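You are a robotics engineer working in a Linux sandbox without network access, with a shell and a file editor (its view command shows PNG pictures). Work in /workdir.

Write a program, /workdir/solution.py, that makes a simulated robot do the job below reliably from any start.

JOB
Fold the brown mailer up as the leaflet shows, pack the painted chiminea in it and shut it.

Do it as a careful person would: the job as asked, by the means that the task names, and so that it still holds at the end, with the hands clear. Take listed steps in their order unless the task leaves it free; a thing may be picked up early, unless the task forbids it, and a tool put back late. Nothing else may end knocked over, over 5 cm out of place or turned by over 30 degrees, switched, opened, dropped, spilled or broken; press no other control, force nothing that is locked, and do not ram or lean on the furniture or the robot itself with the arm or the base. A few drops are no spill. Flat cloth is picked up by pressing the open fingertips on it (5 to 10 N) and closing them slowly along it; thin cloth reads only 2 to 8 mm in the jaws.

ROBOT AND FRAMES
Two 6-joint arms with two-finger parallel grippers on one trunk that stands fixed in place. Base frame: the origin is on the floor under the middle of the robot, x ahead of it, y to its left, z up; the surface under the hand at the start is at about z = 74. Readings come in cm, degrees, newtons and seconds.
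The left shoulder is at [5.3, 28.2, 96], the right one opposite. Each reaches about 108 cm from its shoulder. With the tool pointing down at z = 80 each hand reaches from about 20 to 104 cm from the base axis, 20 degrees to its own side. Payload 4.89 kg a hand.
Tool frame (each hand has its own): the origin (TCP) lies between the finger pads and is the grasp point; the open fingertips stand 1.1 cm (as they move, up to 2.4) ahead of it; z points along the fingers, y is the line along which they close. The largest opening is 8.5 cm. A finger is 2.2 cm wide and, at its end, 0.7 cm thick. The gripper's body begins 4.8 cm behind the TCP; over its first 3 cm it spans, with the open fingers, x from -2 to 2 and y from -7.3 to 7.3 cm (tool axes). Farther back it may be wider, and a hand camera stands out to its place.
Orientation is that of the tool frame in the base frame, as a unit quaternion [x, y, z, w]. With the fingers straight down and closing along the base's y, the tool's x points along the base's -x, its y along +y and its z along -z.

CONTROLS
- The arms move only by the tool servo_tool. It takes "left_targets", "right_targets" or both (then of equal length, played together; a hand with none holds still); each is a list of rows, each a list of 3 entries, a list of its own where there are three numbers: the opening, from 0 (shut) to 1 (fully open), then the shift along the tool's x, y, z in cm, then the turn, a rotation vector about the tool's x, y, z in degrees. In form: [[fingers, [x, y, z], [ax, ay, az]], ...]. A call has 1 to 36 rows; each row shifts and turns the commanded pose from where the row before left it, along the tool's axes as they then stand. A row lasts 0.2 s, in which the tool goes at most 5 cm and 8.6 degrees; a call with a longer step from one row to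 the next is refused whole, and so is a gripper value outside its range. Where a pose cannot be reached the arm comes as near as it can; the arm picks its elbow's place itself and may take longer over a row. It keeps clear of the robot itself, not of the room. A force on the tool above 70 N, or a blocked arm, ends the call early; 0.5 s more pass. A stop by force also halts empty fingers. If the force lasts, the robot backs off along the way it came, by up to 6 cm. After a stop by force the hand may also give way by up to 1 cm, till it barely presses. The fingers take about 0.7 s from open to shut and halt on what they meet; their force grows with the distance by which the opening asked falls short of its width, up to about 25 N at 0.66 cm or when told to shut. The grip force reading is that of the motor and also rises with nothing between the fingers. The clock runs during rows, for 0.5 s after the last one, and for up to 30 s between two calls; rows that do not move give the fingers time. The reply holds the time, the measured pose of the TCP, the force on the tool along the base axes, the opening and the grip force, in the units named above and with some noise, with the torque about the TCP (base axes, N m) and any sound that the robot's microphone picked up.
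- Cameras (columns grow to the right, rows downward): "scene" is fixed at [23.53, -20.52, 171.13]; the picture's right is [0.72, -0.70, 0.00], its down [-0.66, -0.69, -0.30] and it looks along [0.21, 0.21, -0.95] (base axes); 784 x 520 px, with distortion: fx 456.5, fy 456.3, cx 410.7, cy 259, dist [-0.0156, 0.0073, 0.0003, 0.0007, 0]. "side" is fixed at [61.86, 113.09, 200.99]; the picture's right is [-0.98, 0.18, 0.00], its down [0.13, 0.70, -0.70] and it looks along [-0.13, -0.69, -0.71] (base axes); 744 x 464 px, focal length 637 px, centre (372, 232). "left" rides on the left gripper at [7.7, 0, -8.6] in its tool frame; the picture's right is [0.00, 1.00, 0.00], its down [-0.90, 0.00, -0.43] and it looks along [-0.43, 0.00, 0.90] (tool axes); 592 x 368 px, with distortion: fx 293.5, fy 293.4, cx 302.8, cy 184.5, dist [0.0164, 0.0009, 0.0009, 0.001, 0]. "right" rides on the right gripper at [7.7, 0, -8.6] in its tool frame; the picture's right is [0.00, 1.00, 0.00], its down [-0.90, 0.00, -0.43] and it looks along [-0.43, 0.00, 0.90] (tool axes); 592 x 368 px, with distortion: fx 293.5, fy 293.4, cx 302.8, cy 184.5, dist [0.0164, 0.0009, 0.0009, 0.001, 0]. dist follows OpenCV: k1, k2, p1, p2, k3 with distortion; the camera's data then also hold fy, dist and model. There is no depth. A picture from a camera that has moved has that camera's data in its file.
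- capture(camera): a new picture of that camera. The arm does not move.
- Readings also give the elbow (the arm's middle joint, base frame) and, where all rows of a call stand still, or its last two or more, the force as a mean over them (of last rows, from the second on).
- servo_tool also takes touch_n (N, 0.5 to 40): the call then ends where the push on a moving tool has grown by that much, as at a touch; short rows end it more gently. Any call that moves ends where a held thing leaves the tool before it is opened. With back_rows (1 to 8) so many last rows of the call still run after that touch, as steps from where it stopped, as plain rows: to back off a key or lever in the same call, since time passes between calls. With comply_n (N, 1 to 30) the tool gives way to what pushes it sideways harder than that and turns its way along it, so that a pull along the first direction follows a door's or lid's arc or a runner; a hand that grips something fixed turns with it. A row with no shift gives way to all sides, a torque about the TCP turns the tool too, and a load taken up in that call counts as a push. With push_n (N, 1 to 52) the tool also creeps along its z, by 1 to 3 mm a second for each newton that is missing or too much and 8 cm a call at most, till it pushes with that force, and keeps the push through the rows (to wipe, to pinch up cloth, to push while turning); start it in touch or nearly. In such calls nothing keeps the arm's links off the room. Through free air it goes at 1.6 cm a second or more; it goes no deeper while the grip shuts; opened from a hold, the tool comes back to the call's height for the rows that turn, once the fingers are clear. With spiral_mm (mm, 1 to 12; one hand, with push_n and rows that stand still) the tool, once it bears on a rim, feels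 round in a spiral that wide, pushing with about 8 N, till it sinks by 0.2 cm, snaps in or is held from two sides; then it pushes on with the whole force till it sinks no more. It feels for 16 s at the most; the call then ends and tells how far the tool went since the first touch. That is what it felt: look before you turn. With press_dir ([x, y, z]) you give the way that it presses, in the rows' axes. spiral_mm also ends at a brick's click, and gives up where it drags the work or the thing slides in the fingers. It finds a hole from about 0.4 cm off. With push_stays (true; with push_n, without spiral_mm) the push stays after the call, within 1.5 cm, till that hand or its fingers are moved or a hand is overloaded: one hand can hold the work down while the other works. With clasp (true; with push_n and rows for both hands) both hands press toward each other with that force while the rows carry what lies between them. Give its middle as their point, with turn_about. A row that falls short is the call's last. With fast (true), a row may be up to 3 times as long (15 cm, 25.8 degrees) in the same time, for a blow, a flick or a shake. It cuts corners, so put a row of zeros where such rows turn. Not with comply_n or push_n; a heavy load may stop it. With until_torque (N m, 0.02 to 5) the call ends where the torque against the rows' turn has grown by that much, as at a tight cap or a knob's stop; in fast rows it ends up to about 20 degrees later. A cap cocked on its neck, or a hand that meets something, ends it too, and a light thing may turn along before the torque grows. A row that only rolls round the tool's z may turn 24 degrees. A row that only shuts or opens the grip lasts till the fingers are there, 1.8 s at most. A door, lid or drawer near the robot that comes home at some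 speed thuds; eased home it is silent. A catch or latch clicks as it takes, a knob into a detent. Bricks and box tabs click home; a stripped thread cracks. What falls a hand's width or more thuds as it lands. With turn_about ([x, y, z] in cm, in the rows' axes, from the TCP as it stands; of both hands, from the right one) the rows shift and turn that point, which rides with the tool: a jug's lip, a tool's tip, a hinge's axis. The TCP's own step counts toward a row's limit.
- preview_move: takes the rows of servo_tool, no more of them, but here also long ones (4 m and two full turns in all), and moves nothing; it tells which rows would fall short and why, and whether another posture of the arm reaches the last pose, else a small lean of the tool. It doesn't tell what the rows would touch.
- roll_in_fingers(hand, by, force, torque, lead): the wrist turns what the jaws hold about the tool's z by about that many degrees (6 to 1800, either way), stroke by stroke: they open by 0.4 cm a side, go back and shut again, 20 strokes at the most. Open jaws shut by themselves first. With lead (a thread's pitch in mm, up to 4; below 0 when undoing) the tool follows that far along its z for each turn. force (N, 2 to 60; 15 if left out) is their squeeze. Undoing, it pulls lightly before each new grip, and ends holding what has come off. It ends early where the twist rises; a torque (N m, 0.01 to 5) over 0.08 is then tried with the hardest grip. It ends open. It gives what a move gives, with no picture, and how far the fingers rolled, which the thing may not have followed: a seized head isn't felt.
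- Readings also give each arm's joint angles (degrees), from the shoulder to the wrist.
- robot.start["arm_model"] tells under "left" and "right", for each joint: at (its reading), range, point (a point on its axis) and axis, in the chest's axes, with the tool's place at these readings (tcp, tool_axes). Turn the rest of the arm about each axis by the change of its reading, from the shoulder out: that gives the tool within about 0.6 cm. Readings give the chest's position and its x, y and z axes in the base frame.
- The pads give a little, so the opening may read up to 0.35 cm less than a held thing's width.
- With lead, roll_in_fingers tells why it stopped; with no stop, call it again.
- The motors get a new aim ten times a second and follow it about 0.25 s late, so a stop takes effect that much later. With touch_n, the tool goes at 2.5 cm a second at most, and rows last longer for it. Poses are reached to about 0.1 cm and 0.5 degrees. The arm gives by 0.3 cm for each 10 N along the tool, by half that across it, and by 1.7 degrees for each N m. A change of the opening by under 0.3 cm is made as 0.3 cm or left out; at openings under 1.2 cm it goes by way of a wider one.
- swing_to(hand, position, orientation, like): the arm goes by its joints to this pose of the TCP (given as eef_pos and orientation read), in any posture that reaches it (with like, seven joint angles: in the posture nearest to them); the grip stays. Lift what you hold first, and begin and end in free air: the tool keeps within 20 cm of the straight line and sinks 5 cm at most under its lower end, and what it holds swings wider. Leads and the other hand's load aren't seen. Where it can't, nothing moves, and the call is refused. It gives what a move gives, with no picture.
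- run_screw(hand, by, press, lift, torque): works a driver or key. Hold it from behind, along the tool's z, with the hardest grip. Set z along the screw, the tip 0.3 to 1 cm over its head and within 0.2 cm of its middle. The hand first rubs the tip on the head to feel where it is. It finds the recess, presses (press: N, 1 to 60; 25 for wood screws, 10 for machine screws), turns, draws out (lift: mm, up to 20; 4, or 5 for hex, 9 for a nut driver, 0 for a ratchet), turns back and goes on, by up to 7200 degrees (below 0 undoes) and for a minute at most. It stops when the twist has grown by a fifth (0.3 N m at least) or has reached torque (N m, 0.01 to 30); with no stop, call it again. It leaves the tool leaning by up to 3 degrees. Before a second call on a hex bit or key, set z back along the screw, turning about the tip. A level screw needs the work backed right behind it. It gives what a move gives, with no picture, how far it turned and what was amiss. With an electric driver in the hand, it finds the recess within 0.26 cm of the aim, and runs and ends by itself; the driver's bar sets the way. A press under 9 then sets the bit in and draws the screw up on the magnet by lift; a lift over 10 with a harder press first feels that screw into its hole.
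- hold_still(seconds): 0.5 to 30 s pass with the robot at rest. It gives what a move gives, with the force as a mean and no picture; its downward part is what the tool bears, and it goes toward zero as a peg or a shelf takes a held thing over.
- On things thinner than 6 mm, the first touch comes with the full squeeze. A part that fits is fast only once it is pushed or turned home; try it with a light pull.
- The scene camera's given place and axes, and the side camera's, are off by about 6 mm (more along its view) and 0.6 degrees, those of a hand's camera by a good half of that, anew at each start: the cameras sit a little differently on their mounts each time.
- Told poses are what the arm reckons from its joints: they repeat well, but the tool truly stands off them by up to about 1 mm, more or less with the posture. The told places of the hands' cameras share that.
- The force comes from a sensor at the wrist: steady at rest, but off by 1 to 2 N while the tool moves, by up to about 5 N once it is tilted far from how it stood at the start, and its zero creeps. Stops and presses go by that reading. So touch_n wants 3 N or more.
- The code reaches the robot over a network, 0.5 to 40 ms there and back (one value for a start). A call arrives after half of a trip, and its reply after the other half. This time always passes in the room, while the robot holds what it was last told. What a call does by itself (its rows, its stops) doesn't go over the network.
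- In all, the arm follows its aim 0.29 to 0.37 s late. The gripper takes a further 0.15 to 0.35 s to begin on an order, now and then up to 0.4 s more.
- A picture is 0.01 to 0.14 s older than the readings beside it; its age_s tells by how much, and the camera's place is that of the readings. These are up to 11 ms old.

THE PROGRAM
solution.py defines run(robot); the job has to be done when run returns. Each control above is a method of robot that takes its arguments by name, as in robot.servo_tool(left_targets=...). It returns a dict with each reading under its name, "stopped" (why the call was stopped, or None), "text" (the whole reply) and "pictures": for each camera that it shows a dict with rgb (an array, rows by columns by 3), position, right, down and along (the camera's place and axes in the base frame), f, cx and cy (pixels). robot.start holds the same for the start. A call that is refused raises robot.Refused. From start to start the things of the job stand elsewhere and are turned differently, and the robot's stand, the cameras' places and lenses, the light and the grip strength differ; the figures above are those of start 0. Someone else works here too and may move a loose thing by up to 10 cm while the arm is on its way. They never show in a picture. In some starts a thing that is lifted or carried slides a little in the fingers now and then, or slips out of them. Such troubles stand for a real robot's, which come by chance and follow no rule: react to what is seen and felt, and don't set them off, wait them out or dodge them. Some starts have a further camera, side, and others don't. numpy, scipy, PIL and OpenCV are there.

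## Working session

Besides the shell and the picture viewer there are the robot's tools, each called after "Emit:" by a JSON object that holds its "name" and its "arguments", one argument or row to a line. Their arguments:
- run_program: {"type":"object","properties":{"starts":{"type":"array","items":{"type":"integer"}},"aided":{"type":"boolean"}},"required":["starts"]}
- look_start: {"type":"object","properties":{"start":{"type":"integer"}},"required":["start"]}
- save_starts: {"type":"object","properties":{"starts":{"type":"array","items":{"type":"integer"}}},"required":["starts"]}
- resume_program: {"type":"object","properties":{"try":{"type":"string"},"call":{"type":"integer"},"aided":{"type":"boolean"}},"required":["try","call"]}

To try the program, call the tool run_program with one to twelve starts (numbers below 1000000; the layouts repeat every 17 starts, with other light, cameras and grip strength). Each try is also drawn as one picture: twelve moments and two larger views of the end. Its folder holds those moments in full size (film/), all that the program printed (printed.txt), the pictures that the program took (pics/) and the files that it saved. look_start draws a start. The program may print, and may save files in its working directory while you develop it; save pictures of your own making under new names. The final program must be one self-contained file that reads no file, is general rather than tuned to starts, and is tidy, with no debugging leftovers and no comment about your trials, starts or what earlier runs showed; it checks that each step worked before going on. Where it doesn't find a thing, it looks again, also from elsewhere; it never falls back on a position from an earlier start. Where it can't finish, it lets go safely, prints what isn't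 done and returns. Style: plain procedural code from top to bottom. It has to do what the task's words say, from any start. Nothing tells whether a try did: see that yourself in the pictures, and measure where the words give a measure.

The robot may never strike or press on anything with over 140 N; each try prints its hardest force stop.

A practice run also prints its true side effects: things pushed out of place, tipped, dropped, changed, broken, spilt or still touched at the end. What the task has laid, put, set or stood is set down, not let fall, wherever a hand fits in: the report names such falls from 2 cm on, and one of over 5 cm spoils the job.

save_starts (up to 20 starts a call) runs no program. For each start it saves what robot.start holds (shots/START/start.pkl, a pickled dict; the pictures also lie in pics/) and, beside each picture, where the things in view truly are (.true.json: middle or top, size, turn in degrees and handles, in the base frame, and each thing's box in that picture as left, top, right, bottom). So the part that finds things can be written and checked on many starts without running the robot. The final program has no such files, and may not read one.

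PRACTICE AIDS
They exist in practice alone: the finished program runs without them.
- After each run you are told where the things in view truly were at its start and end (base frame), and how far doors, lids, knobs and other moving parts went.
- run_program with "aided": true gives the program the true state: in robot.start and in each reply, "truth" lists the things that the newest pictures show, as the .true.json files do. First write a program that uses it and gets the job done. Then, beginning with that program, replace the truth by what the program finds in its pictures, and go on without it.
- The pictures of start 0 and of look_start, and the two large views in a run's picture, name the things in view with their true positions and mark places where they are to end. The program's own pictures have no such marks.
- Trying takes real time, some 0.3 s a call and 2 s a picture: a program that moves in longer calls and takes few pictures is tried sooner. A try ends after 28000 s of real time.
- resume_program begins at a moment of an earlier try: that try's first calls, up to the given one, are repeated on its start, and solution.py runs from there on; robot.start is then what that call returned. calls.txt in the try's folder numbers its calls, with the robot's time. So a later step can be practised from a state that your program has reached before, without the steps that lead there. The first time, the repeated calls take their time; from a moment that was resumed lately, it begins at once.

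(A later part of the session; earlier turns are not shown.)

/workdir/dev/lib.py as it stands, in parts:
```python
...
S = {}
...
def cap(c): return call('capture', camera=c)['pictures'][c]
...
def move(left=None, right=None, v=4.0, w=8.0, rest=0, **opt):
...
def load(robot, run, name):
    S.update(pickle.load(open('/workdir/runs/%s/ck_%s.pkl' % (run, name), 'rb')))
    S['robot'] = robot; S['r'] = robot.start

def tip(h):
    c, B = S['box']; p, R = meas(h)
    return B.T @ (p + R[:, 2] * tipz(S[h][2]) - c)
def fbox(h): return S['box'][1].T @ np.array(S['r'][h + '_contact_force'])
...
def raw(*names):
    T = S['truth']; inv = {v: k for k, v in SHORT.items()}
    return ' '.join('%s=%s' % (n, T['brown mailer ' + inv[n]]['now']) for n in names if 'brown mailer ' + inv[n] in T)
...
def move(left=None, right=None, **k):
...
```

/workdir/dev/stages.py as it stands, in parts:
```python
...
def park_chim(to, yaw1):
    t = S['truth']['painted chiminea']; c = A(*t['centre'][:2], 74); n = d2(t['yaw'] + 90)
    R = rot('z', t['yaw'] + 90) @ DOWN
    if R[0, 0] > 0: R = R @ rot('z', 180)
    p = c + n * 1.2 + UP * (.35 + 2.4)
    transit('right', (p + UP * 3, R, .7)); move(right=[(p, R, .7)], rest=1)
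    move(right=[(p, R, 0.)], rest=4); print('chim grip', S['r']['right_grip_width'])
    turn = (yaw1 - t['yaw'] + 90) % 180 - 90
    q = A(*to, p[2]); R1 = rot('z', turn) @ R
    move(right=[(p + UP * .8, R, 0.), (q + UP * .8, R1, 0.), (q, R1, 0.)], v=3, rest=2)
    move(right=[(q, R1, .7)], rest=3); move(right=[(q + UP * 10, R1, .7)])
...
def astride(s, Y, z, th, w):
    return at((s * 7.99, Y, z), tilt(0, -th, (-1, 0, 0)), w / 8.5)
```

```bash
cd /workdir; cat dev/boxm.py; cat dev/mont.py; cat dev/lg.py; cat dev/vis.py; ls; ls runs 2>/dev/null | tail
```

```text
from lib import *
def _hinge(M, p, axis, deg):
    R = Rot.from_rotvec(A(*axis) * np.radians(deg)).as_matrix(); p = A(*p, .14); T = np.eye(4); T[:3, :3] = R; T[:3, 3] = p - R @ p
    return M @ T
def panels(**a):
    g = lambda k: a.get(k, 0); I = np.eye(4); out = {}
    rect = lambda x0, x1, y0, y1: [(x0, y0), (x1, y0), (x1, y1), (x0, y1)]
    F = _hinge(I, (0, -5.13), (-1, 0, 0), g('F')); B = _hinge(I, (0, 5.13), (1, 0, 0), g('B'))
    L = _hinge(B, (0, 10.24), (1, 0, 0), g('lid')); T = _hinge(L, (0, 20.19), (1, 0, 0), g('tuck'))
    out['floor'] = (I, rect(-8.33, 8.33, -5.13, 5.13)); out['F'] = (F, rect(-7.97, 7.97, -10.24, -5.13)); out['B'] = (B, rect(-7.97, 7.97, 5.13, 10.24))
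    out['lid'] = (L, rect(-7.2, 7.2, 10.24, 20.19)); out['tuck'] = (T, [(-6.7, 20.19), (6.7, 20.19), (6.7, 22.8), (6.1, 24.1), (4.8, 24.6), (-4.8, 24.6), (-6.1, 24.1), (-6.7, 22.8)])
    for n, s in (('R', 1), ('L', -1)):
        m = lambda P: [(s * x, y) for x, y in P]; ax = (0, -s, 0)
        for w, M, t in (('F', F, -1), ('B', B, 1)):
            out[n + w + 'e'] = (_hinge(M, (s * 7.97, 0), ax, g(n + w + 'e')), m([(7.97, 5.5 * t), (12.85, 5.5 * t), (12.85, 8.6 * t), (10.3, 10 * t), (7.97, 10 * t)]))
        out[n + 'w'] = (_hinge(L, (s * 7.2, 0), ax, g(n + 'w')), m([(7.2, 10.3), (9, 10.8), (10.6, 12.2), (11.45, 14.5), (11.45, 17.9), (7.2, 19.4)]))
        O = _hinge(I, (s * 8.33, 0), ax, g(n + 'o')); Tp = _hinge(O, (s * 13.43, 0), ax, g(n + 't')); In = _hinge(Tp, (s * 14.11, 0), ax, g(n + 'i'))
        out[n + 'o'] = (O, m(rect(8.33, 13.43, -5.3, 5.3))); out[n + 't'] = (Tp, m(rect(13.43, 14.11, -5.2, 5.2))); out[n + 'i'] = (In, m([(14.11, -4.9), (19.1, -4.6), (19.1, 4.6), (14.11, 4.9)]))
    return out
def pdist(P, M, poly):
    Q = (P - M[:3, 3]) @ M[:3, :3] - A(0, 0, .14); V = np.array(poly); W = np.roll(V, -1, 0); e = W - V
    r = Q[:, None, :2] - V; t = np.clip((r * e).sum(2) / (e * e).sum(1), 0, 1); d = np.linalg.norm(r - t[..., None] * e, axis=2).min(1)
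    cr = e[:, 0] * r[..., 1] - e[:, 1] * r[..., 0]; d[(cr >= 0).all(1) | (cr <= 0).all(1)] = 0
    return np.hypot(d, Q[:, 2]) - .14
def bcloud(pose):
    c, B = S['box']; p, R, g = pose; g = round(g, 2)
    return ((grip_points(g) + A(0, 0, tipz(g))) @ R.T + p - c) @ B
def clear(pose, lim=1., **a):
    P = bcloud(pose); d = {k: pdist(P, *v).min() for k, v in panels(**a).items()}; d['table'] = P[:, 2].min()
    return ' '.join('%s:%.2f' % kv for kv in d.items() if kv[1] < lim)
def now():
    T = S['truth']; return {s: T['brown mailer ' + k]['now'] for k, s in SHORT.items() if 'brown mailer ' + k in T}
def draw(poses, name='/tmp/a.png', views=((0, 2), (1, 2), (0, 1)), sc=14, **a):
    ims = []
    for i, j in views:
        im = np.full((36 * sc, 44 * sc, 3), 255, np.uint8); oj = 33 if j == 2 else 18
        px = lambda Q: np.column_stack([(Q[:, i] + 22) * sc, (oj - Q[:, j]) * sc]).astype(np.int32)
        for k, (M, poly) in panels(**a).items():
            cv2.polylines(im, [px(np.column_stack([poly, np.full(len(poly), .14)]) @ M[:3, :3].T + M[:3, 3])], True, (30, 90, 150), 1, cv2.LINE_AA)
        for pose, col in zip(poses, ((200, 0, 0), (0, 140, 0), (0, 0, 200), (0, 0, 0))):
            for u in px(bcloud(pose)): cv2.circle(im, tuple(map(int, u)), 0, col)
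        ims.append(im)
    cv2.imwrite(name, np.hstack(ims))
import sys,glob,cv2,numpy as np,json,os
sys.path.insert(0,'/workdir/dev')
from vis import *
# usage: mont.py run cams(comma) x,y,z halfsize first last
run=glob.glob('/workdir/runs/%s*'%sys.argv[1])[0]; cams=sys.argv[2].split(',')
P=np.array(eval(sys.argv[3]),float); hs=float(sys.argv[4])
fs=[f for f in sorted(glob.glob(run+'/pics/*.png')) if f.split('_')[-1][:-4] in cams and not os.path.basename(f).startswith('000')]
if len(sys.argv)>5: fs=eval('fs[%s]'%sys.argv[5])
W=int(os.environ.get('W',400)); NC=int(os.environ.get('NC',4)); out=[]
for f in fs:
    c=load(f); im=c['rgb'][:,:,::-1]
    if 'left' in f or 'right' in f:
        t=np.zeros((W,W,3),np.uint8); k=cv2.resize(im,(W,W*368//592),interpolation=cv2.INTER_AREA); t[:k.shape[0]]=k
    else:
        u=project(c,P); r=c['f']*hs/np.linalg.norm(P-c['position']); s=W/(2*r)
        t=cv2.warpAffine(im,np.array([[s,0,W/2-s*u[0]],[0,s,W/2-s*u[1]]]),(W,W),flags=cv2.INTER_CUBIC)
    t=((t/255.)**.7*255).astype(np.uint8)
    cv2.putText(t,os.path.basename(f)[:-4],(4,14),0,.5,(0,0,255),1); out.append(t)
NC=min(NC,len(out))
while len(out)%NC: out.append(out[0]*0)
cv2.imwrite('/tmp/a.png',np.vstack([np.hstack(out[i:i+NC]) for i in range(0,len(out),NC)]))
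import re,sys,glob
run=glob.glob('/workdir/runs/%s*'%sys.argv[1])[0]; a,b=int(sys.argv[2]),int(sys.argv[3]); hs=sys.argv[4] if len(sys.argv)>4 else 'left|right'
t=('\n'+open(run+'/log.txt').read()).split('\n#')[1:]
for x in t:
    L=x.split('\n'); n=int(L[0].split()[0])
    if a<=n<=b:
        print(L[0][:60],*[l.replace('_eef_pos','').replace('_contact_force',' F').replace('right','r').replace('left','l') for l in L[1:] if re.match(r'(%s)_(eef|contact|ft)'%hs,l)],*[l[:60] for l in L[1:] if l and not re.match(r'(time|left|right|chest|truth)',l)])
import cv2, json, numpy as np
def load(path):
    c=json.load(open(path.replace('.png','.json')))
    c={k:(np.array(v,float) if isinstance(v,list) else v) for k,v in c.items()}
    c['rgb']=cv2.imread(path)[:,:,::-1].copy()
    return c
def project(c,P):
    P=np.asarray(P,float)-c['position']
    z=P@c['along']; x=P@c['right']/z; y=P@c['down']/z
    if 'dist' in c:
        k1,k2,p1,p2,k3=c['dist']; r2=x*x+y*y; k=1+k1*r2+k2*r2*r2+k3*r2**3
        x,y=x*k+2*p1*x*y+p2*(r2+2*x*x), y*k+p1*(r2+2*y*y)+2*p2*x*y
    return np.stack([c['cx']+c['f']*x, c['cy']+c.get('fy',c['f'])*y],-1)
def rect(c,ctr,yaw,xr,yr,s,z):
    xs=np.arange(xr[0],xr[1],1/s); ys=np.arange(yr[1],yr[0],-1/s)
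    X,Y=np.meshgrid(xs,ys); a=np.radians(yaw)
    P=np.stack([ctr[0]+X*np.cos(a)-Y*np.sin(a),ctr[1]+X*np.sin(a)+Y*np.cos(a),np.full_like(X,z)],-1)
    uv=project(c,P).astype(np.float32)
    return cv2.remap(c['rgb'],uv[...,0],uv[...,1],cv2.INTER_CUBIC)
dev
pics
runs
shots
solution.py
start0
041_start16
042_start16
043_start16
044_start16
045_start16
046_start16
047_start16
048_start16
049_start16
050_start16
```

```bash
cd /workdir; ls runs/050_start16 runs/050_start16/pics | head -60; tail -30 runs/050_start16/printed.txt; W=600 NC=2 python dev/mont.py 050 right,left,scene 43,6,76 14
```

```text
runs/050_start16:
calls.txt
ck_f.pkl
film
film.png
log.txt
pics
printed.txt
solution.py

runs/050_start16/pics:
179_right.json
179_right.png
181_left.json
181_left.png
194_right.json
194_right.png
195_scene.json
195_scene.png
197_right.json
197_right.png
141 lean t=296 | r (7.91,2.81,2.68) F(-4.2,-1.8,1.2) w1.39 | F=88 B=87 lid=-21 tuck=5? LFe=-44 RFe=90 LBe=-44 RBe=90? Ro=91 Rt=45 Ri=126 Rw=-1? box [43.2, 12.0, 74.1] -90.0 t0
2.3 [7.94 2.95 2.43] [-3.2  0.5  3.2] Ro=90.6 Rt=47.6 Ri=125.3 1.39
2.0 [7.91 3.01 2.08] [-2.5  0.4  2.9] Ro=90.6 Rt=48.5 Ri=124.8 1.35
1.8 [7.92 3.   1.99] [-1.8  1.   6.1] Ro=90.6 Rt=49.5 Ri=124.1 1.35
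1.5 [7.91 2.99 1.92] [-1.   1.7 10.2] Ro=90.5 Rt=50.6 Ri=123.2 1.35
1.3 [7.91 2.94 1.72] [-1.7  2.1 12.7] Ro=89.6 Rt=66.4 Ri=108.3 1.35
1.0 [7.9  2.93 1.64] [-3.4  1.8 18.6] Ro=89.4 Rt=70.4 Ri=104.4 1.35
0.8 [7.89 2.91 1.6 ] [-2.4  0.1 24.3] Ro=89.4 Rt=70.6 Ri=104.3 1.35
0.5 [7.89 2.89 1.56] [-1.6  0.7 29.5] Ro=89.4 Rt=70.7 Ri=104.1 1.35
0.3 [7.89 2.87 1.52] [-1.8  0.9 35. ] Ro=89.4 Rt=70.9 Ri=103.9 1.35
0.0 [7.88 2.84 1.5 ] [-1.5  1.5 40.1] Ro=89.4 Rt=71.1 Ri=103.7 1.35
-0.2 [7.89 2.81 1.45] [-1.5  2.  45.4] Ro=89.4 Rt=71.2 Ri=103.4 1.39
156 open t=312 | r (7.93,2.96,2.66) F(0.0,0.6,0.4) w3.96 | F=88 B=87 lid=-21 tuck=5? LFe=-44 RFe=89 LBe=-44 RBe=90? Ro=88 Rt=51 Ri=103 Rw=-1 box [43.2, 12.0, 74.1] -90.0 t0
CHECKPOINT f call 157
```

View /tmp/a.png

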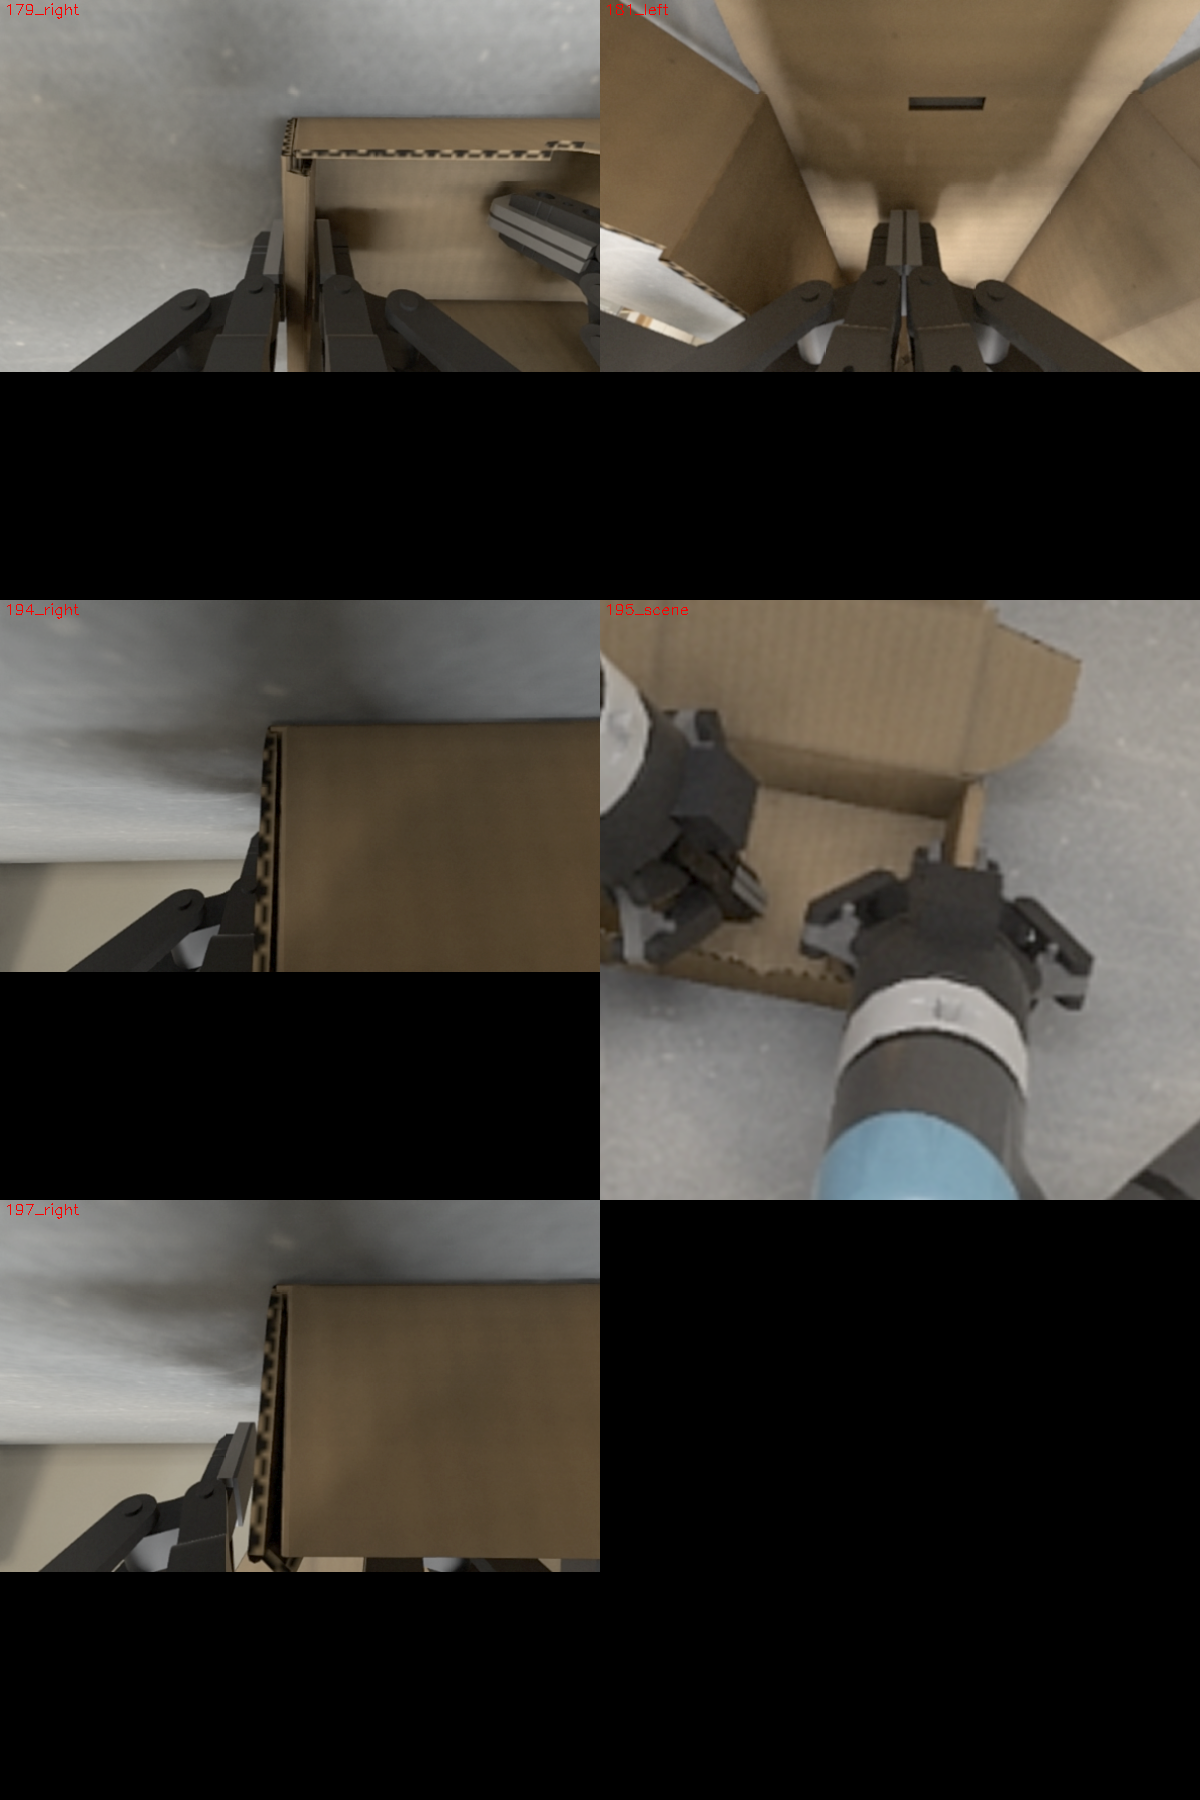

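```bash
cd /workdir; python - <<'E'
import pickle,json
d=pickle.load(open('runs/050_start16/ck_f.pkl','rb'))
for k,t in d['truth'].items():
    if 'right' in k or k=='brown mailer' or 'lid' in k or 'tuck' in k: print(t)
E
grep -h -o "Ri=[0-9.]*" runs/04[6-9]*/printed.txt | sort -t= -k2 -n | tail -5; cat runs/048_start16/printed.txt | tail -20; cat runs/049_start16/printed.txt | tail -20
```

```text
{'name': 'brown mailer', 'centre': [43.2, 12.0, 74.1], 'size': [16.6, 10.3, 0.3], 'yaw': -90.0, 'tilt': 0, 'foot_top_z': [74.0, 74.3], 'n': 157}
{'name': 'brown mailer right lid wing', 'centre': [50.7, 2.9, 83.9], 'handles': [[51.2, 1.4, 84.8]], 'moves': 'turns', 'axis': [-0.41, 0.0, -0.91], 'pivot': [50.6, 4.8, 83.6], 'now': -1.1, 'shut_open': [90.0, 0.0], 'n': 157}
{'name': 'brown mailer right back ear', 'centre': [46.2, 4.0, 76.7], 'handles': [[44.5, 4.0, 76.4]], 'moves': 'turns', 'axis': [-0.05, 0.0, -1.0], 'pivot': [48.4, 4.0, 76.8], 'now': 89.9, 'shut_open': [90.0, 0.0], 'n': 140}
{'name': 'brown mailer right inner wall', 'centre': [43.2, 5.1, 77.5], 'handles': [[43.2, 5.9, 76.0]], 'moves': 'turns', 'axis': [-1.0, 0.0, 0.0], 'pivot': [43.2, 3.9, 79.7], 'now': 102.8, 'shut_open': [90.0, 0.0], 'n': 157}
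{'name': 'brown mailer right wall top', 'centre': [43.2, 3.7, 79.5], 'moves': 'turns', 'axis': [-1.0, 0.0, 0.0], 'pivot': [43.2, 3.4, 79.2], 'now': 51.4, 'shut_open': [90.0, 0.0], 'n': 157}
{'name': 'brown mailer left lid wing', 'centre': [50.7, 21.0, 83.9], 'handles': [[51.1, 22.6, 84.9]], 'moves': 'turns', 'axis': [0.41, 0.0, 0.91], 'pivot': [50.6, 19.2, 83.6], 'now': 0.2, 'shut_open': [90.0, 0.0], 'n': 157}
{'name': 'brown mailer right outer wall', 'centre': [43.2, 3.5, 76.7], 'moves': 'turns', 'axis': [-1.0, 0.0, 0.0], 'pivot': [43.2, 3.6, 74.1], 'now': 87.6, 'shut_open': [90.0, 0.0], 'n': 157}
{'name': 'brown mailer tuck flap', 'centre': [53.4, 11.9, 90.4], 'handles': [[53.9, 11.9, 91.7]], 'moves': 'turns', 'axis': [0.0, -1.0, 0.0], 'pivot': [52.7, 11.9, 88.3], 'now': 5.2, 'shut_open': [90.0, 0.0], 'n': 154}
{'name': 'brown mailer lid', 'centre': [50.7, 12.0, 83.8], 'moves': 'turns', 'axis': [0.0, -1.0, 0.0], 'pivot': [48.6, 12.0, 79.2], 'now': -21.4, 'shut_open': [90.0, 0.0], 'n': 157}
{'name': 'brown mailer right front ear', 'centre': [40.2, 3.9, 76.6], 'handles': [[41.9, 3.9, 76.3]], 'moves': 'turns', 'axis': [-0.04, 0.0, 1.0], 'pivot': [38.0, 4.0, 76.8], 'now': 89.2, 'shut_open': [90.0, 0.0], 'n': 157}
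Ri=125.3
Ri=126
Ri=129
Ri=137
Ri=138
127 pick t=275 | r (20.69,0.05,2.51) F(3.4,-0.1,2.0) w4.92 | F=88 B=87 lid=-21 tuck=5? LFe=-44 RFe=96 LBe=-44 RBe=95 Rt=5 Ri=46 Rw=-1? box [43.2, 12.0, 74.1] -90.0 t0
128 over t=280 | r (8.35,-0.02,7.65) F(0.9,1.1,0.8) w4.85 | F=88 B=87 lid=-21 tuck=5? LFe=-44 RFe=96 LBe=-44 RBe=95 Ro=83 Rt=10 Ri=56 Rw=-1 box [43.2, 12.0, 74.1] -90.0 t0
129  t=282 | r (6.31,-0.06,3.63) F(-0.2,1.5,1.7) w4.55 | F=88 B=87 lid=-21 tuck=5? LFe=-44 RFe=96 LBe=-44 RBe=95 Ro=91 Rt=13 Ri=102 Rw=-1 box [43.2, 12.0, 74.1] -90.0 t0
131  t=284 | r (6.68,-0.06,2.83) F(1.8,1.8,1.3) w3.53 | F=88 B=87 lid=-21 tuck=5? LFe=-44 RFe=96 LBe=-44 RBe=95 Ro=91 Rt=8 Ri=124 Rw=-1 box [43.2, 12.0, 74.1] -90.0 t0
133  t=286 | r (7.05,-0.05,2.21) F(-0.1,1.0,1.5) w2.87 | F=88 B=87 lid=-21 tuck=5? LFe=-44 RFe=92 LBe=-44 RBe=92 Ro=90 Rt=8 Ri=137 Rw=-1 box [43.2, 12.0, 74.1] -90.0 t0
135  t=288 | r (7.33,-0.04,1.98) F(-1.2,-0.5,4.4) w2.28 | F=88 B=87 lid=-21 tuck=5? LFe=-44 RFe=90 LBe=-44 RBe=90 Ro=90 Rt=16 Ri=138 Rw=-1 box [43.2, 12.0, 74.1] -90.0 t0
137  t=290 | r (7.69,-0.04,1.78) F(-1.8,0.2,3.2) w1.55 | F=88 B=87 lid=-21 tuck=5? LFe=-44 RFe=90 LBe=-44 RBe=90 Ro=90 Rt=39 Ri=129 Rw=-1 box [43.2, 12.0, 74.1] -90.0 t0
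139 pinch t=292 | r (7.93,-0.03,1.60) F(-3.0,0.7,0.6) w1.12 | F=88 B=87 lid=-21 tuck=5? LFe=-44 RFe=90 LBe=-44 RBe=90 Ro=91 Rt=52 Ri=124 Rw=-1 box [43.2, 12.0, 74.1] -90.0 t0
CHECKPOINT e call 140
141 open t=294 | r (7.94,-0.00,1.61) F(-1.5,0.2,-0.4) w6.04 | F=88 B=87 lid=-21 tuck=5? LFe=-44 RFe=89 LBe=-44 RBe=89 Ro=86 Rt=33 Ri=111 Rw=-1 box [43.2, 12.0, 74.1] -90.0 t0
141 lean t=296 | r (7.87,2.46,2.38) F(-3.1,-1.0,2.1) w1.39 | F=88 B=87 lid=-21 tuck=5? LFe=-44 RFe=90 LBe=-44 RBe=90? Ro=91 Rt=46 Ri=126 Rw=-1 box [43.2, 11.9, 74.1] -90.0 t0
CHECKPOINT f call 142
2.0 [7.89 2.53 2.03] [-2.9  1.3  2.6] Ro=90.6 Rt=47.1 Ri=125.3 1.35
1.8 [7.94 2.57 1.88] [-2.7 -0.2  2.2] Ro=90.6 Rt=48.2 Ri=124.9 1.35
1.6 [7.9  2.54 1.63] [-2.   0.9  2.2] Ro=90.6 Rt=48.9 Ri=124.5 1.35
1.4 [7.93 2.57 1.46] [-2.2  1.1  2.5] Ro=90.6 Rt=49.3 Ri=124.4 1.35
1.2 [7.91 2.54 1.31] [-1.7  0.8  2.1] Ro=90.6 Rt=49.5 Ri=124.2 1.35
1.0 [7.92 2.59 1.13] [-0.7  1.8  4. ] Ro=90.6 Rt=50.0 Ri=123.9 1.35
0.8 [7.91 2.56 1.08] [-0.4  1.2  7.4] Ro=90.5 Rt=50.7 Ri=123.3 1.35
0.6 [7.92 2.56 1.02] [ 0.2  1.4 12.2] Ro=90.5 Rt=54.0 Ri=120.2 1.35
0.4 [7.91 2.57 1.  ] [-1.3 -1.7 15.5] Ro=90.1 Rt=56.7 Ri=117.6 1.35
154 open t=309 | r (7.95,2.62,2.51) F(-0.3,1.0,0.3) w4.03 | F=88 B=87 lid=-21 tuck=5? LFe=-44 RFe=89 LBe=-44 RBe=90? Ro=88 Rt=40 Ri=113 Rw=-1 box [43.2, 11.9, 74.1] -90.0 t0
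```

```bash
cd /workdir; cat > solution.py <<'E'
import sys; sys.path.insert(0,'/workdir/dev')
from stages import *
def run(robot):
    load(robot,'048_start16','e')
    s=1;h='right'
    def rep(t): print(t,tip(h),fbox(h),raw('Ro','Rt','Ri','RFe'),S['r']['right_grip_width'],S['r']['right_grasp_force'])
    move(right=[astride(s,0,1.6,0,0)],rest=5); rep('shut')
    move(right=[astride(s,0,1.6,0,1.5)],rest=4); rep('open')
    move(right=[astride(s,0,.6,0,1.5)],v=.5,rest=2); rep('low')
    move(right=[astride(s,0,.6,0,0)],rest=5); rep('shut'); cap('right')
    for z in (.45,.3,.15):
        move(right=[astride(s,0,z,0,0)],rest=2); rep('down')
    move(right=[astride(s,0,.6,0,3)],rest=4); rep('open'); cap('right')
E
```

```text
(no output)
```

Emit:
{"name": "resume_program", "arguments": {
  "try": "048_start16",
  "call": 140,
  "aided": true
}}

```text
start 16: the program ran to its end; ended at 306 s after 10 calls; force stops 0; side effects: order box is still touched; order box right inner is still touched; picture: runs/051_start16/film.png
truly, at the start (base frame, cm): brown mailer middle [30.9, 16.0, 74.1], turned -79.0 degrees; painted chiminea middle [38.6, -10.2, 75.3], turned -70.0 degrees; brown mailer inside top [31.3, 16.1, 74.3], turned -79.0 degrees; mailer leaflet middle [70.3, 26.6, 87.3], turned -94.0 degrees; brown mailer right lid wing middle [47.6, 10.0, 74.1], turned to 0.0 degrees (shut 90.0, open 0.0); brown mailer right back ear middle [40.2, 7.4, 74.1], turned to 0.0 degrees (shut 90.0, open 0.0); brown mailer right inner wall middle [33.9, -0.3, 74.1], turned to 0.0 degrees (shut 90.0, open 0.0); brown mailer right wall top middle [33.4, 2.5, 74.1], turned to -0.0 degrees (shut 90.0, open 0.0); brown mailer left lid wing middle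 [44.3, 27.7, 74.1], turned to 0.0 degrees (shut 90.0, open 0.0); brown mailer right outer wall middle [32.9, 5.3, 74.1], turned to -0.0 degrees (shut 90.0, open 0.0); brown mailer tuck flap middle [52.9, 20.2, 74.1], turned to -0.0 degrees (shut 90.0, open 0.0); brown mailer lid middle [45.9, 18.8, 74.1], turned to -0.0 degrees (shut 90.0, open 0.0); brown mailer left back ear middle [36.4, 27.5, 74.1], turned to 0.0 degrees (shut 90.0, open 0.0); brown mailer back wall middle [38.5, 17.5, 74.1], turned to -0.0 degrees (shut 90.0, open 0.0); brown mailer right front ear middle [25.3, 4.6, 74.1], turned to -0.0 degrees (shut 90.0, open 0.0); brown mailer left inner wall middle [27.8, 32.3, 74.1], turned to -0.0 degrees (shut 90.0, open 0.0)
truly, at the end (base frame, cm): brown mailer middle [43.2, 12.0, 74.1], turned -90.0 degrees; painted chiminea middle [50.0, -23.2, 75.3], turned 0.0 degrees; brown mailer inside top [43.6, 12.0, 74.3], turned -90.0 degrees; brown mailer right outer wall middle [43.2, 3.7, 76.7], turned to 89.2 degrees (shut 90.0, open 0.0); brown mailer right inner wall middle [43.2, 4.8, 77.3], turned to 113.6 degrees (shut 90.0, open 0.0); brown mailer right wall top middle [43.2, 3.9, 79.5], turned to 52.0 degrees (shut 90.0, open 0.0); brown mailer right front ear middle [40.2, 4.0, 76.6], turned to 89.4 degrees (shut 90.0, open 0.0); brown mailer front wall middle [38.0, 12.0, 76.7], turned to 88.1 degrees (shut 90.0, open 0.0); brown mailer back wall middle [48.5, 12.0, 76.7], turned to 87.2 degrees (shut 90.0, open 0.0); brown mailer left outer wall middle [43.2, 22.9, 74.2], turned to 0.1 degrees (shut 90.0, open 0.0); brown mailer left front ear middle [36.5, 21.7, 76.5], turned to -43.5 degrees (shut 90.0, open 0.0); brown mailer left back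 ear middle [50.0, 21.6, 76.5], turned to -44.5 degrees (shut 90.0, open 0.0); brown mailer lid middle [50.6, 12.0, 83.8], turned to -21.4 degrees (shut 90.0, open 0.0); brown mailer left wall top middle [43.2, 25.8, 74.2], turned to -0.0 degrees (shut 90.0, open 0.0); brown mailer left lid wing middle [50.7, 21.0, 83.9], turned to 0.2 degrees (shut 90.0, open 0.0); brown mailer left inner wall middle [43.2, 28.6, 74.2], turned to -0.0 degrees (shut 90.0, open 0.0)
truly, parts that move: brown mailer right lid wing turns from 90 (shut) to 0 (open) degrees: 0 at the start, 0 to 0 on the way, 0 at the end; brown mailer right back ear turns from 90 (shut) to 0 (open) degrees: 0 at the start, 0 to 0 on the way, 0 at the end; brown mailer right inner wall turns from 90 (shut) to 0 (open) degrees: 0 at the start, 0 to 124 on the way, 113.6 at the end; brown mailer right wall top turns from 90 (shut) to 0 (open) degrees: -0 at the start, -0 to 58.8 on the way, 52 at the end; brown mailer left lid wing turns from 90 (shut) to 0 (open) degrees: 0 at the start, 0 to 0.2 on the way, 0.2 at the end; brown mailer right outer wall turns from 90 (shut) to 0 (open) degrees: -0 at the start, -0 to 90.6 on the way, 89.2 at the end; brown mailer tuck flap turns from 90 (shut) to 0 (open) degrees: -0 at the start, -0 to -0 on the way, -0 at the end; brown mailer lid turns from 90 (shut) to 0 (open) degrees: -0 at the start, -21.4 to -0 on the way, -21.4 at the end
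shut [ 8.   -0.05  1.63] [2.1 1.  1.5] Ro=90.6 Rt=57.7 Ri=121.7 RFe=89.9 0.92 37.7
open [ 7.91 -0.03  1.63] [-1.5 -0.2 -0.1] Ro=90.5 Rt=48.7 Ri=123.6 RFe=90.0 1.52 0.4
low [ 7.93 -0.    0.69] [-2.4  0.9  1.3] Ro=90.6 Rt=49.8 Ri=124.0 RFe=90.1 1.52 0.9
shut [ 8.02 -0.    0.64] [2.2 1.4 1.4] Ro=90.5 Rt=58.0 Ri=121.4 RFe=89.9 0.92 38.5
down [8.02 0.   0.63] [3.4 1.4 4.9] Ro=90.5 Rt=58.3 Ri=121.1 RFe=89.9 0.92 37.6
down [8.02 0.   0.63] [3.6 0.6 7.4] Ro=90.5 Rt=58.5 Ri=121.0 RFe=89.9 0.92 37.7
down [8.02 0.01 0.63] [ 4.5  0.1 11.3] Ro=90.5 Rt=58.8 Ri=120.7 RFe=89.9 0.92 38.0
open [ 7.88 -0.05  0.59] [-1.2  0.3 -0.1] Ro=89.2 Rt=52.0 Ri=113.6 RFe=89.4 3.0 0.1
```

```bash
cd /workdir; cat > solution.py <<'E'
import sys; sys.path.insert(0,'/workdir/dev')
from stages import *
def run(robot):
    load(robot,'048_start16','e')
    s=1;h='right'
    def rep(t): print(t,tip(h),fbox(h),raw('Ro','Rt','Ri','RFe'),S['r']['right_grip_width'],S['r']['right_grasp_force'])
    move(right=[astride(s,0,2.2,0,1.5)],v=.5,rest=2); rep('low')
    move(right=[astride(s,0,2.2,0,0)],rest=5); rep('shut')
    for z in np.arange(1.9,-1,-.3):
        r=move(right=[astride(s,0,z,0,0)],rest=2); rep('down')
        if r['stopped'] or fbox(h)[2]>50: break
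    move(right=[astride(s,0,1.6,0,0)],rest=2); rep('up')
    move(right=[astride(s,0,1.6,0,3)],rest=4); rep('open'); cap('right')
E
```

```text
(no output)
```

Emit:
{"name": "resume_program", "arguments": {
  "try": "048_start16",
  "call": 140,
  "aided": true
}}

```text
start 16: the program ran to its end; ended at 313 s after 15 calls; force stops 0; side effects: order box is still touched; order box right inner is still touched; picture: runs/052_start16/film.png
truly, at the start (base frame, cm): brown mailer middle [30.9, 16.0, 74.1], turned -79.0 degrees; painted chiminea middle [38.6, -10.2, 75.3], turned -70.0 degrees; brown mailer inside top [31.3, 16.1, 74.3], turned -79.0 degrees; mailer leaflet middle [70.3, 26.6, 87.3], turned -94.0 degrees; brown mailer right lid wing middle [47.6, 10.0, 74.1], turned to 0.0 degrees (shut 90.0, open 0.0); brown mailer right back ear middle [40.2, 7.4, 74.1], turned to 0.0 degrees (shut 90.0, open 0.0); brown mailer right inner wall middle [33.9, -0.3, 74.1], turned to 0.0 degrees (shut 90.0, open 0.0); brown mailer right wall top middle [33.4, 2.5, 74.1], turned to -0.0 degrees (shut 90.0, open 0.0); brown mailer left lid wing middle [44.3, 27.7, 74.1], turned to 0.0 degrees (shut 90.0, open 0.0); brown mailer right outer wall middle [32.9, 5.3, 74.1], turned to -0.0 degrees (shut 90.0, open 0.0); brown mailer tuck flap middle [52.9, 20.2, 74.1], turned to -0.0 degrees (shut 90.0, open 0.0); brown mailer lid middle [45.9, 18.8, 74.1], turned to -0.0 degrees (shut 90.0, open 0.0); brown mailer left back ear middle [36.4, 27.5, 74.1], turned to 0.0 degrees (shut 90.0, open 0.0); brown mailer back wall middle [38.5, 17.5, 74.1], turned to -0.0 degrees (shut 90.0, open 0.0); brown mailer right front ear middle [25.3,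 4.6, 74.1], turned to -0.0 degrees (shut 90.0, open 0.0); brown mailer left inner wall middle [27.8, 32.3, 74.1], turned to -0.0 degrees (shut 90.0, open 0.0)
truly, at the end (base frame, cm): brown mailer middle [43.1, 12.0, 74.1], turned -91.0 degrees; painted chiminea middle [50.0, -23.2, 75.3], turned 0.0 degrees; brown mailer inside top [43.5, 12.0, 74.3], turned -91.0 degrees; brown mailer right inner wall middle [43.0, 4.9, 77.3], turned to 109.6 degrees (shut 90.0, open 0.0); brown mailer right outer wall middle [43.0, 3.6, 76.7], turned to 88.7 degrees (shut 90.0, open 0.0); brown mailer right wall top middle [43.0, 3.9, 79.5], turned to 52.4 degrees (shut 90.0, open 0.0); brown mailer right front ear middle [40.0, 4.0, 76.6], turned to 89.3 degrees (shut 90.0, open 0.0); brown mailer front wall middle [37.9, 12.1, 76.7], turned to 88.2 degrees (shut 90.0, open 0.0); brown mailer back wall middle [48.4, 12.0, 76.7], turned to 87.3 degrees (shut 90.0, open 0.0); brown mailer left outer wall middle [43.2, 22.9, 74.2], turned to 1.0 degrees (shut 90.0, open 0.0); brown mailer left front ear middle [36.5, 21.7, 76.5], turned to -43.5 degrees (shut 90.0, open 0.0); brown mailer left back ear middle [50.0, 21.5, 76.5], turned to -44.5 degrees (shut 90.0, open 0.0); brown mailer lid middle [50.5, 11.9, 83.8], turned to -21.4 degrees (shut 90.0, open 0.0); brown mailer left wall top middle [43.3, 25.8, 74.2], turned to -0.0 degrees (shut 90.0, open 0.0); brown mailer left lid wing middle [50.7, 21.0, 83.9], turned to 0.2 degrees (shut 90.0, open 0.0); brown mailer left inner wall middle [43.3, 28.6, 74.3], turned to -0.0 degrees (shut 90.0, open 0.0)
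truly, parts that move: brown mailer right lid wing turns from 90 (shut) to 0 (open) degrees: 0 at the start, 0 to 0 on the way, 0 at the end; brown mailer right back ear turns from 90 (shut) to 0 (open) degrees: 0 at the start, 0 to 0 on the way, 0 at the end; brown mailer right inner wall turns from 90 (shut) to 0 (open) degrees: 0 at the start, 0 to 127.4 on the way, 109.6 at the end; brown mailer right wall top turns from 90 (shut) to 0 (open) degrees: -0 at the start, -0 to 69.4 on the way, 52.4 at the end; brown mailer left lid wing turns from 90 (shut) to 0 (open) degrees: 0 at the start, 0 to 0.2 on the way, 0.2 at the end; brown mailer right outer wall turns from 90 (shut) to 0 (open) degrees: -0 at the start, -0 to 90.6 on the way, 88.7 at the end; brown mailer tuck flap turns from 90 (shut) to 0 (open) degrees: -0 at the start, -0 to -0 on the way, -0 at the end; brown mailer lid turns from 90 (shut) to 0 (open) degrees: -0 at the start, -21.4 to -0 on the way, -21.4 at the end
low [ 7.86 -0.04  2.17] [-4.4  0.1 -1.9] Ro=90.6 Rt=41.5 Ri=127.4 RFe=90.1 1.58 1.8
shut [ 8.03 -0.04  2.21] [ 1.3  0.6 -0.5] Ro=90.6 Rt=56.8 Ri=122.5 RFe=89.9 0.92 38.0
down [ 8.03 -0.03  2.2 ] [4.1 0.2 6. ] Ro=90.6 Rt=57.8 Ri=121.6 RFe=89.9 0.92 37.6
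down [ 8.02 -0.03  2.2 ] [ 5.6 -1.6 13.6] Ro=90.5 Rt=58.3 Ri=121.1 RFe=89.9 0.92 38.1
down [ 8.02 -0.03  2.19] [ 7.6 -2.8 20.6] Ro=90.5 Rt=58.9 Ri=120.6 RFe=89.9 0.92 37.7
down [ 8.01 -0.02  2.18] [ 9.4 -5.3 29.2] Ro=90.5 Rt=59.4 Ri=120.1 RFe=89.9 0.92 37.6
down [ 8.   -0.    2.18] [10.7 -5.9 36.1] Ro=90.5 Rt=60.1 Ri=119.4 RFe=89.9 0.92 38.1
down [8.   0.02 2.1 ] [ 9.2 -7.8 40.9] Ro=90.5 Rt=61.0 Ri=118.6 RFe=89.9 0.92 37.8
down [7.99 0.09 1.84] [ 9.5 -6.9 40.6] Ro=90.4 Rt=62.6 Ri=117.1 RFe=89.9 0.92 37.7
down [7.99 0.13 1.56] [11.3 -4.2 41. ] Ro=90.4 Rt=64.7 Ri=115.2 RFe=89.9 0.92 37.5
down [7.98 0.18 1.28] [ 8.3 -4.  41. ] Ro=90.4 Rt=67.1 Ri=112.9 RFe=89.8 0.92 37.3
down [7.99 0.19 0.92] [10.6 -2.  41.3] Ro=90.4 Rt=69.4 Ri=110.7 RFe=89.8 0.92 38.2
up [8.02 0.01 1.24] [-0.5  4.4 -4.2] Ro=90.0 Rt=69.2 Ri=110.9 RFe=89.5 0.92 37.5
open [ 7.9  -0.03  1.62] [-0.8  1.2 -0.3] Ro=88.7 Rt=52.4 Ri=109.6 RFe=89.3 3.0 0.4
```

```bash
cd /workdir; cat > solution.py <<'E'
import sys; sys.path.insert(0,'/workdir/dev')
from stages import *
def run(robot):
    load(robot,'048_start16','e')
    s=1;h='right'
    def rep(t): print(t,tip(h),fbox(h),raw('Ro','Rt','Ri','RFe'),S['r']['right_grip_width'],S['r']['right_grasp_force'])
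    move(right=[astride(s,0,1.9,0,1.4),astride(s,1.5,2.3,25,1.4),astride(s,3,2.4,50,1.4)],v=1,w=5,rest=2); rep('lean')
    move(right=[astride(s,3,1.75,50,1.4)],v=.5,rest=2); rep('touch')
    move(right=[astride(s,3,1.75,50,0)],rest=5); rep('shut')
    for z in np.arange(1.45,-1,-.3):
        r=move(right=[astride(s,3,z,50,0)],rest=2); rep('down')
        if r['stopped'] or fbox(h)[2]>50: break
    move(right=[astride(s,3,z+.6,50,1.3)],rest=4); rep('loose')
    move(right=[astride(s,3,2.4,50,1.3)],rest=2); rep('up')
    move(right=[astride(s,3,2.4,50,3)],rest=4); rep('open'); cap('right')
E
```

```text
(no output)
```

Emit:
{"name": "resume_program", "arguments": {
  "try": "048_start16",
  "call": 140,
  "aided": true
}}

```text
start 16: the program ran to its end; ended at 314 s after 14 calls; force stops 0; side effects: order box is still touched; picture: runs/053_start16/film.png
truly, at the start (base frame, cm): brown mailer middle [30.9, 16.0, 74.1], turned -79.0 degrees; painted chiminea middle [38.6, -10.2, 75.3], turned -70.0 degrees; brown mailer inside top [31.3, 16.1, 74.3], turned -79.0 degrees; mailer leaflet middle [70.3, 26.6, 87.3], turned -94.0 degrees; brown mailer right lid wing middle [47.6, 10.0, 74.1], turned to 0.0 degrees (shut 90.0, open 0.0); brown mailer right back ear middle [40.2, 7.4, 74.1], turned to 0.0 degrees (shut 90.0, open 0.0); brown mailer right inner wall middle [33.9, -0.3, 74.1], turned to 0.0 degrees (shut 90.0, open 0.0); brown mailer right wall top middle [33.4, 2.5, 74.1], turned to -0.0 degrees (shut 90.0, open 0.0); brown mailer left lid wing middle [44.3, 27.7, 74.1], turned to 0.0 degrees (shut 90.0, open 0.0); brown mailer right outer wall middle [32.9, 5.3, 74.1], turned to -0.0 degrees (shut 90.0, open 0.0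); brown mailer tuck flap middle [52.9, 20.2, 74.1], turned to -0.0 degrees (shut 90.0, open 0.0); brown mailer lid middle [45.9, 18.8, 74.1], turned to -0.0 degrees (shut 90.0, open 0.0); brown mailer left back ear middle [36.4, 27.5, 74.1], turned to 0.0 degrees (shut 90.0, open 0.0); brown mailer back wall middle [38.5, 17.5, 74.1], turned to -0.0 degrees (shut 90.0, open 0.0); brown mailer right front ear middle [25.3, 4.6, 74.1], turned to -0.0 degrees (shut 90.0, open 0.0); brown mailer left inner wall middle [27.8, 32.3, 74.1], turned to -0.0 degrees (shut 90.0, open 0.0)
truly, at the end (base frame, cm): brown mailer middle [43.2, 12.0, 74.1], turned -90.0 degrees; painted chiminea middle [50.0, -23.2, 75.3], turned 0.0 degrees; brown mailer inside top [43.6, 12.0, 74.3], turned -90.0 degrees; brown mailer right inner wall middle [43.2, 4.4, 76.7], turned to 86.6 degrees (shut 90.0, open 0.0); brown mailer right wall top middle [43.2, 4.0, 79.2], turned to 92.6 degrees (shut 90.0, open 0.0); brown mailer right outer wall middle [43.2, 3.7, 76.7], turned to 89.4 degrees (shut 90.0, open 0.0); brown mailer right front ear middle [40.2, 4.0, 76.6], turned to 89.4 degrees (shut 90.0, open 0.0); brown mailer front wall middle [38.0, 12.0, 76.7], turned to 88.7 degrees (shut 90.0, open 0.0); brown mailer back wall middle [48.4, 12.0, 76.7], turned to 88.7 degrees (shut 90.0, open 0.0); brown mailer right lid wing middle [50.5, 3.0, 83.9], turned to -1.1 degrees (shut 90.0, open 0.0); brown mailer left outer wall middle [43.2, 22.9, 74.2], turned to 0.1 degrees (shut 90.0, open 0.0); brown mailer left front ear middle [36.5, 21.6, 76.5], turned to -43.5 degrees (shut 90.0, open 0.0); brown mailer left back ear middle [50.0, 21.6, 76.5], turned to -44.5 degrees (shut 90.0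, open 0.0); brown mailer lid middle [50.4, 12.0, 83.9], turned to -21.4 degrees (shut 90.0, open 0.0); brown mailer left wall top middle [43.2, 25.8, 74.2], turned to -0.0 degrees (shut 90.0, open 0.0); brown mailer left lid wing middle [50.4, 21.1, 83.9], turned to 0.2 degrees (shut 90.0, open 0.0)
truly, parts that move: brown mailer right lid wing turns from 90 (shut) to 0 (open) degrees: 0 at the start, -1.1 to 0 on the way, -1.1 at the end; brown mailer right back ear turns from 90 (shut) to 0 (open) degrees: 0 at the start, 0 to 0 on the way, 0 at the end; brown mailer right inner wall turns from 90 (shut) to 0 (open) degrees: 0 at the start, 0 to 126.2 on the way, 86.6 at the end; brown mailer right wall top turns from 90 (shut) to 0 (open) degrees: -0 at the start, -0 to 94.1 on the way, 92.6 at the end; brown mailer left lid wing turns from 90 (shut) to 0 (open) degrees: 0 at the start, 0 to 0.2 on the way, 0.2 at the end; brown mailer right outer wall turns from 90 (shut) to 0 (open) degrees: -0 at the start, -0 to 90.6 on the way, 89.4 at the end; brown mailer tuck flap turns from 90 (shut) to 0 (open) degrees: -0 at the start, -0 to -0 on the way, -0 at the end; brown mailer lid turns from 90 (shut) to 0 (open) degrees: -0 at the start, -21.4 to -0 on the way, -21.4 at the end
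lean [7.85 2.93 2.46] [-3.1 -1.7  1.4] Ro=90.6 Rt=44.9 Ri=126.2 RFe=90.1 1.49 1.8
touch [7.93 2.94 1.99] [-4.   1.5  6.3] Ro=90.6 Rt=48.2 Ri=124.8 RFe=90.1 1.49 1.2
shut [8.05 2.92 1.92] [-0.8 -1.3  5.8] Ro=90.6 Rt=57.6 Ri=121.8 RFe=89.9 0.92 37.9
down [8.04 2.93 1.91] [ 2.5 -0.3 14.5] Ro=90.5 Rt=58.6 Ri=120.8 RFe=89.9 0.92 37.3
down [8.03 2.94 1.9 ] [ 2.7  0.3 22.8] Ro=90.5 Rt=59.7 Ri=119.9 RFe=89.9 0.92 37.4
down [8.04 2.97 1.87] [ 1.3  0.6 20.8] Ro=90.5 Rt=60.7 Ri=118.9 RFe=89.9 0.92 37.5
down [8.04 2.97 1.82] [ 3.3  2.4 33.7] Ro=90.4 Rt=62.6 Ri=117.2 RFe=89.8 0.92 37.7
down [8.03 2.96 1.76] [ 5.4  4.  47.5] Ro=90.1 Rt=67.2 Ri=112.8 RFe=89.6 0.92 38.0
   #149 heard: click
down [8.04 2.92 1.56] [ 2.3  0.2 37.8] Ro=89.6 Rt=83.2 Ri=97.3 RFe=89.4 0.96 37.5
down [8.05 2.89 1.41] [ 6.3  3.8 56.4] Ro=89.5 Rt=90.1 Ri=90.5 RFe=89.4 0.96 38.4
loose [7.96 2.88 1.29] [ 0.3  1.3 30.8] Ro=90.3 Rt=94.1 Ri=86.5 RFe=89.7 1.32 0.0
up [7.93 2.95 2.41] [0.8 0.7 0.6] Ro=89.4 Rt=92.7 Ri=86.5 RFe=89.4 1.32 0.0
open [7.94 2.97 2.46] [0.5 0.5 0.7] Ro=89.4 Rt=92.6 Ri=86.6 RFe=89.4 3.04 0.0
```

```bash
cd /workdir; cat > solution.py <<'E'
import sys; sys.path.insert(0,'/workdir/dev')
from stages import *
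def run(robot):
    load(robot,'048_start16','e')
    s=1;h='right'
    def rep(t): print(t,tip(h),fbox(h),raw('Ro','Rt','Ri','RFe'),S['r']['right_grip_width'],S['r']['right_grasp_force'])
    move(right=[astride(s,0,3.6,0,1.5)],v=.5,rest=2); rep('low')
    move(right=[astride(s,0,3.6,0,0)],rest=5); rep('shut')
    for z in np.arange(2.1,-1.2,-.5):
        r=move(right=[astride(s,0,z,0,0)],v=.1); rep('down')
        if r['stopped'] or fbox(h)[2]>55: break
    move(right=[astride(s,0,1.6,0,3)],rest=4); rep('open'); cap('right')
E
```

```text
(no output)
```

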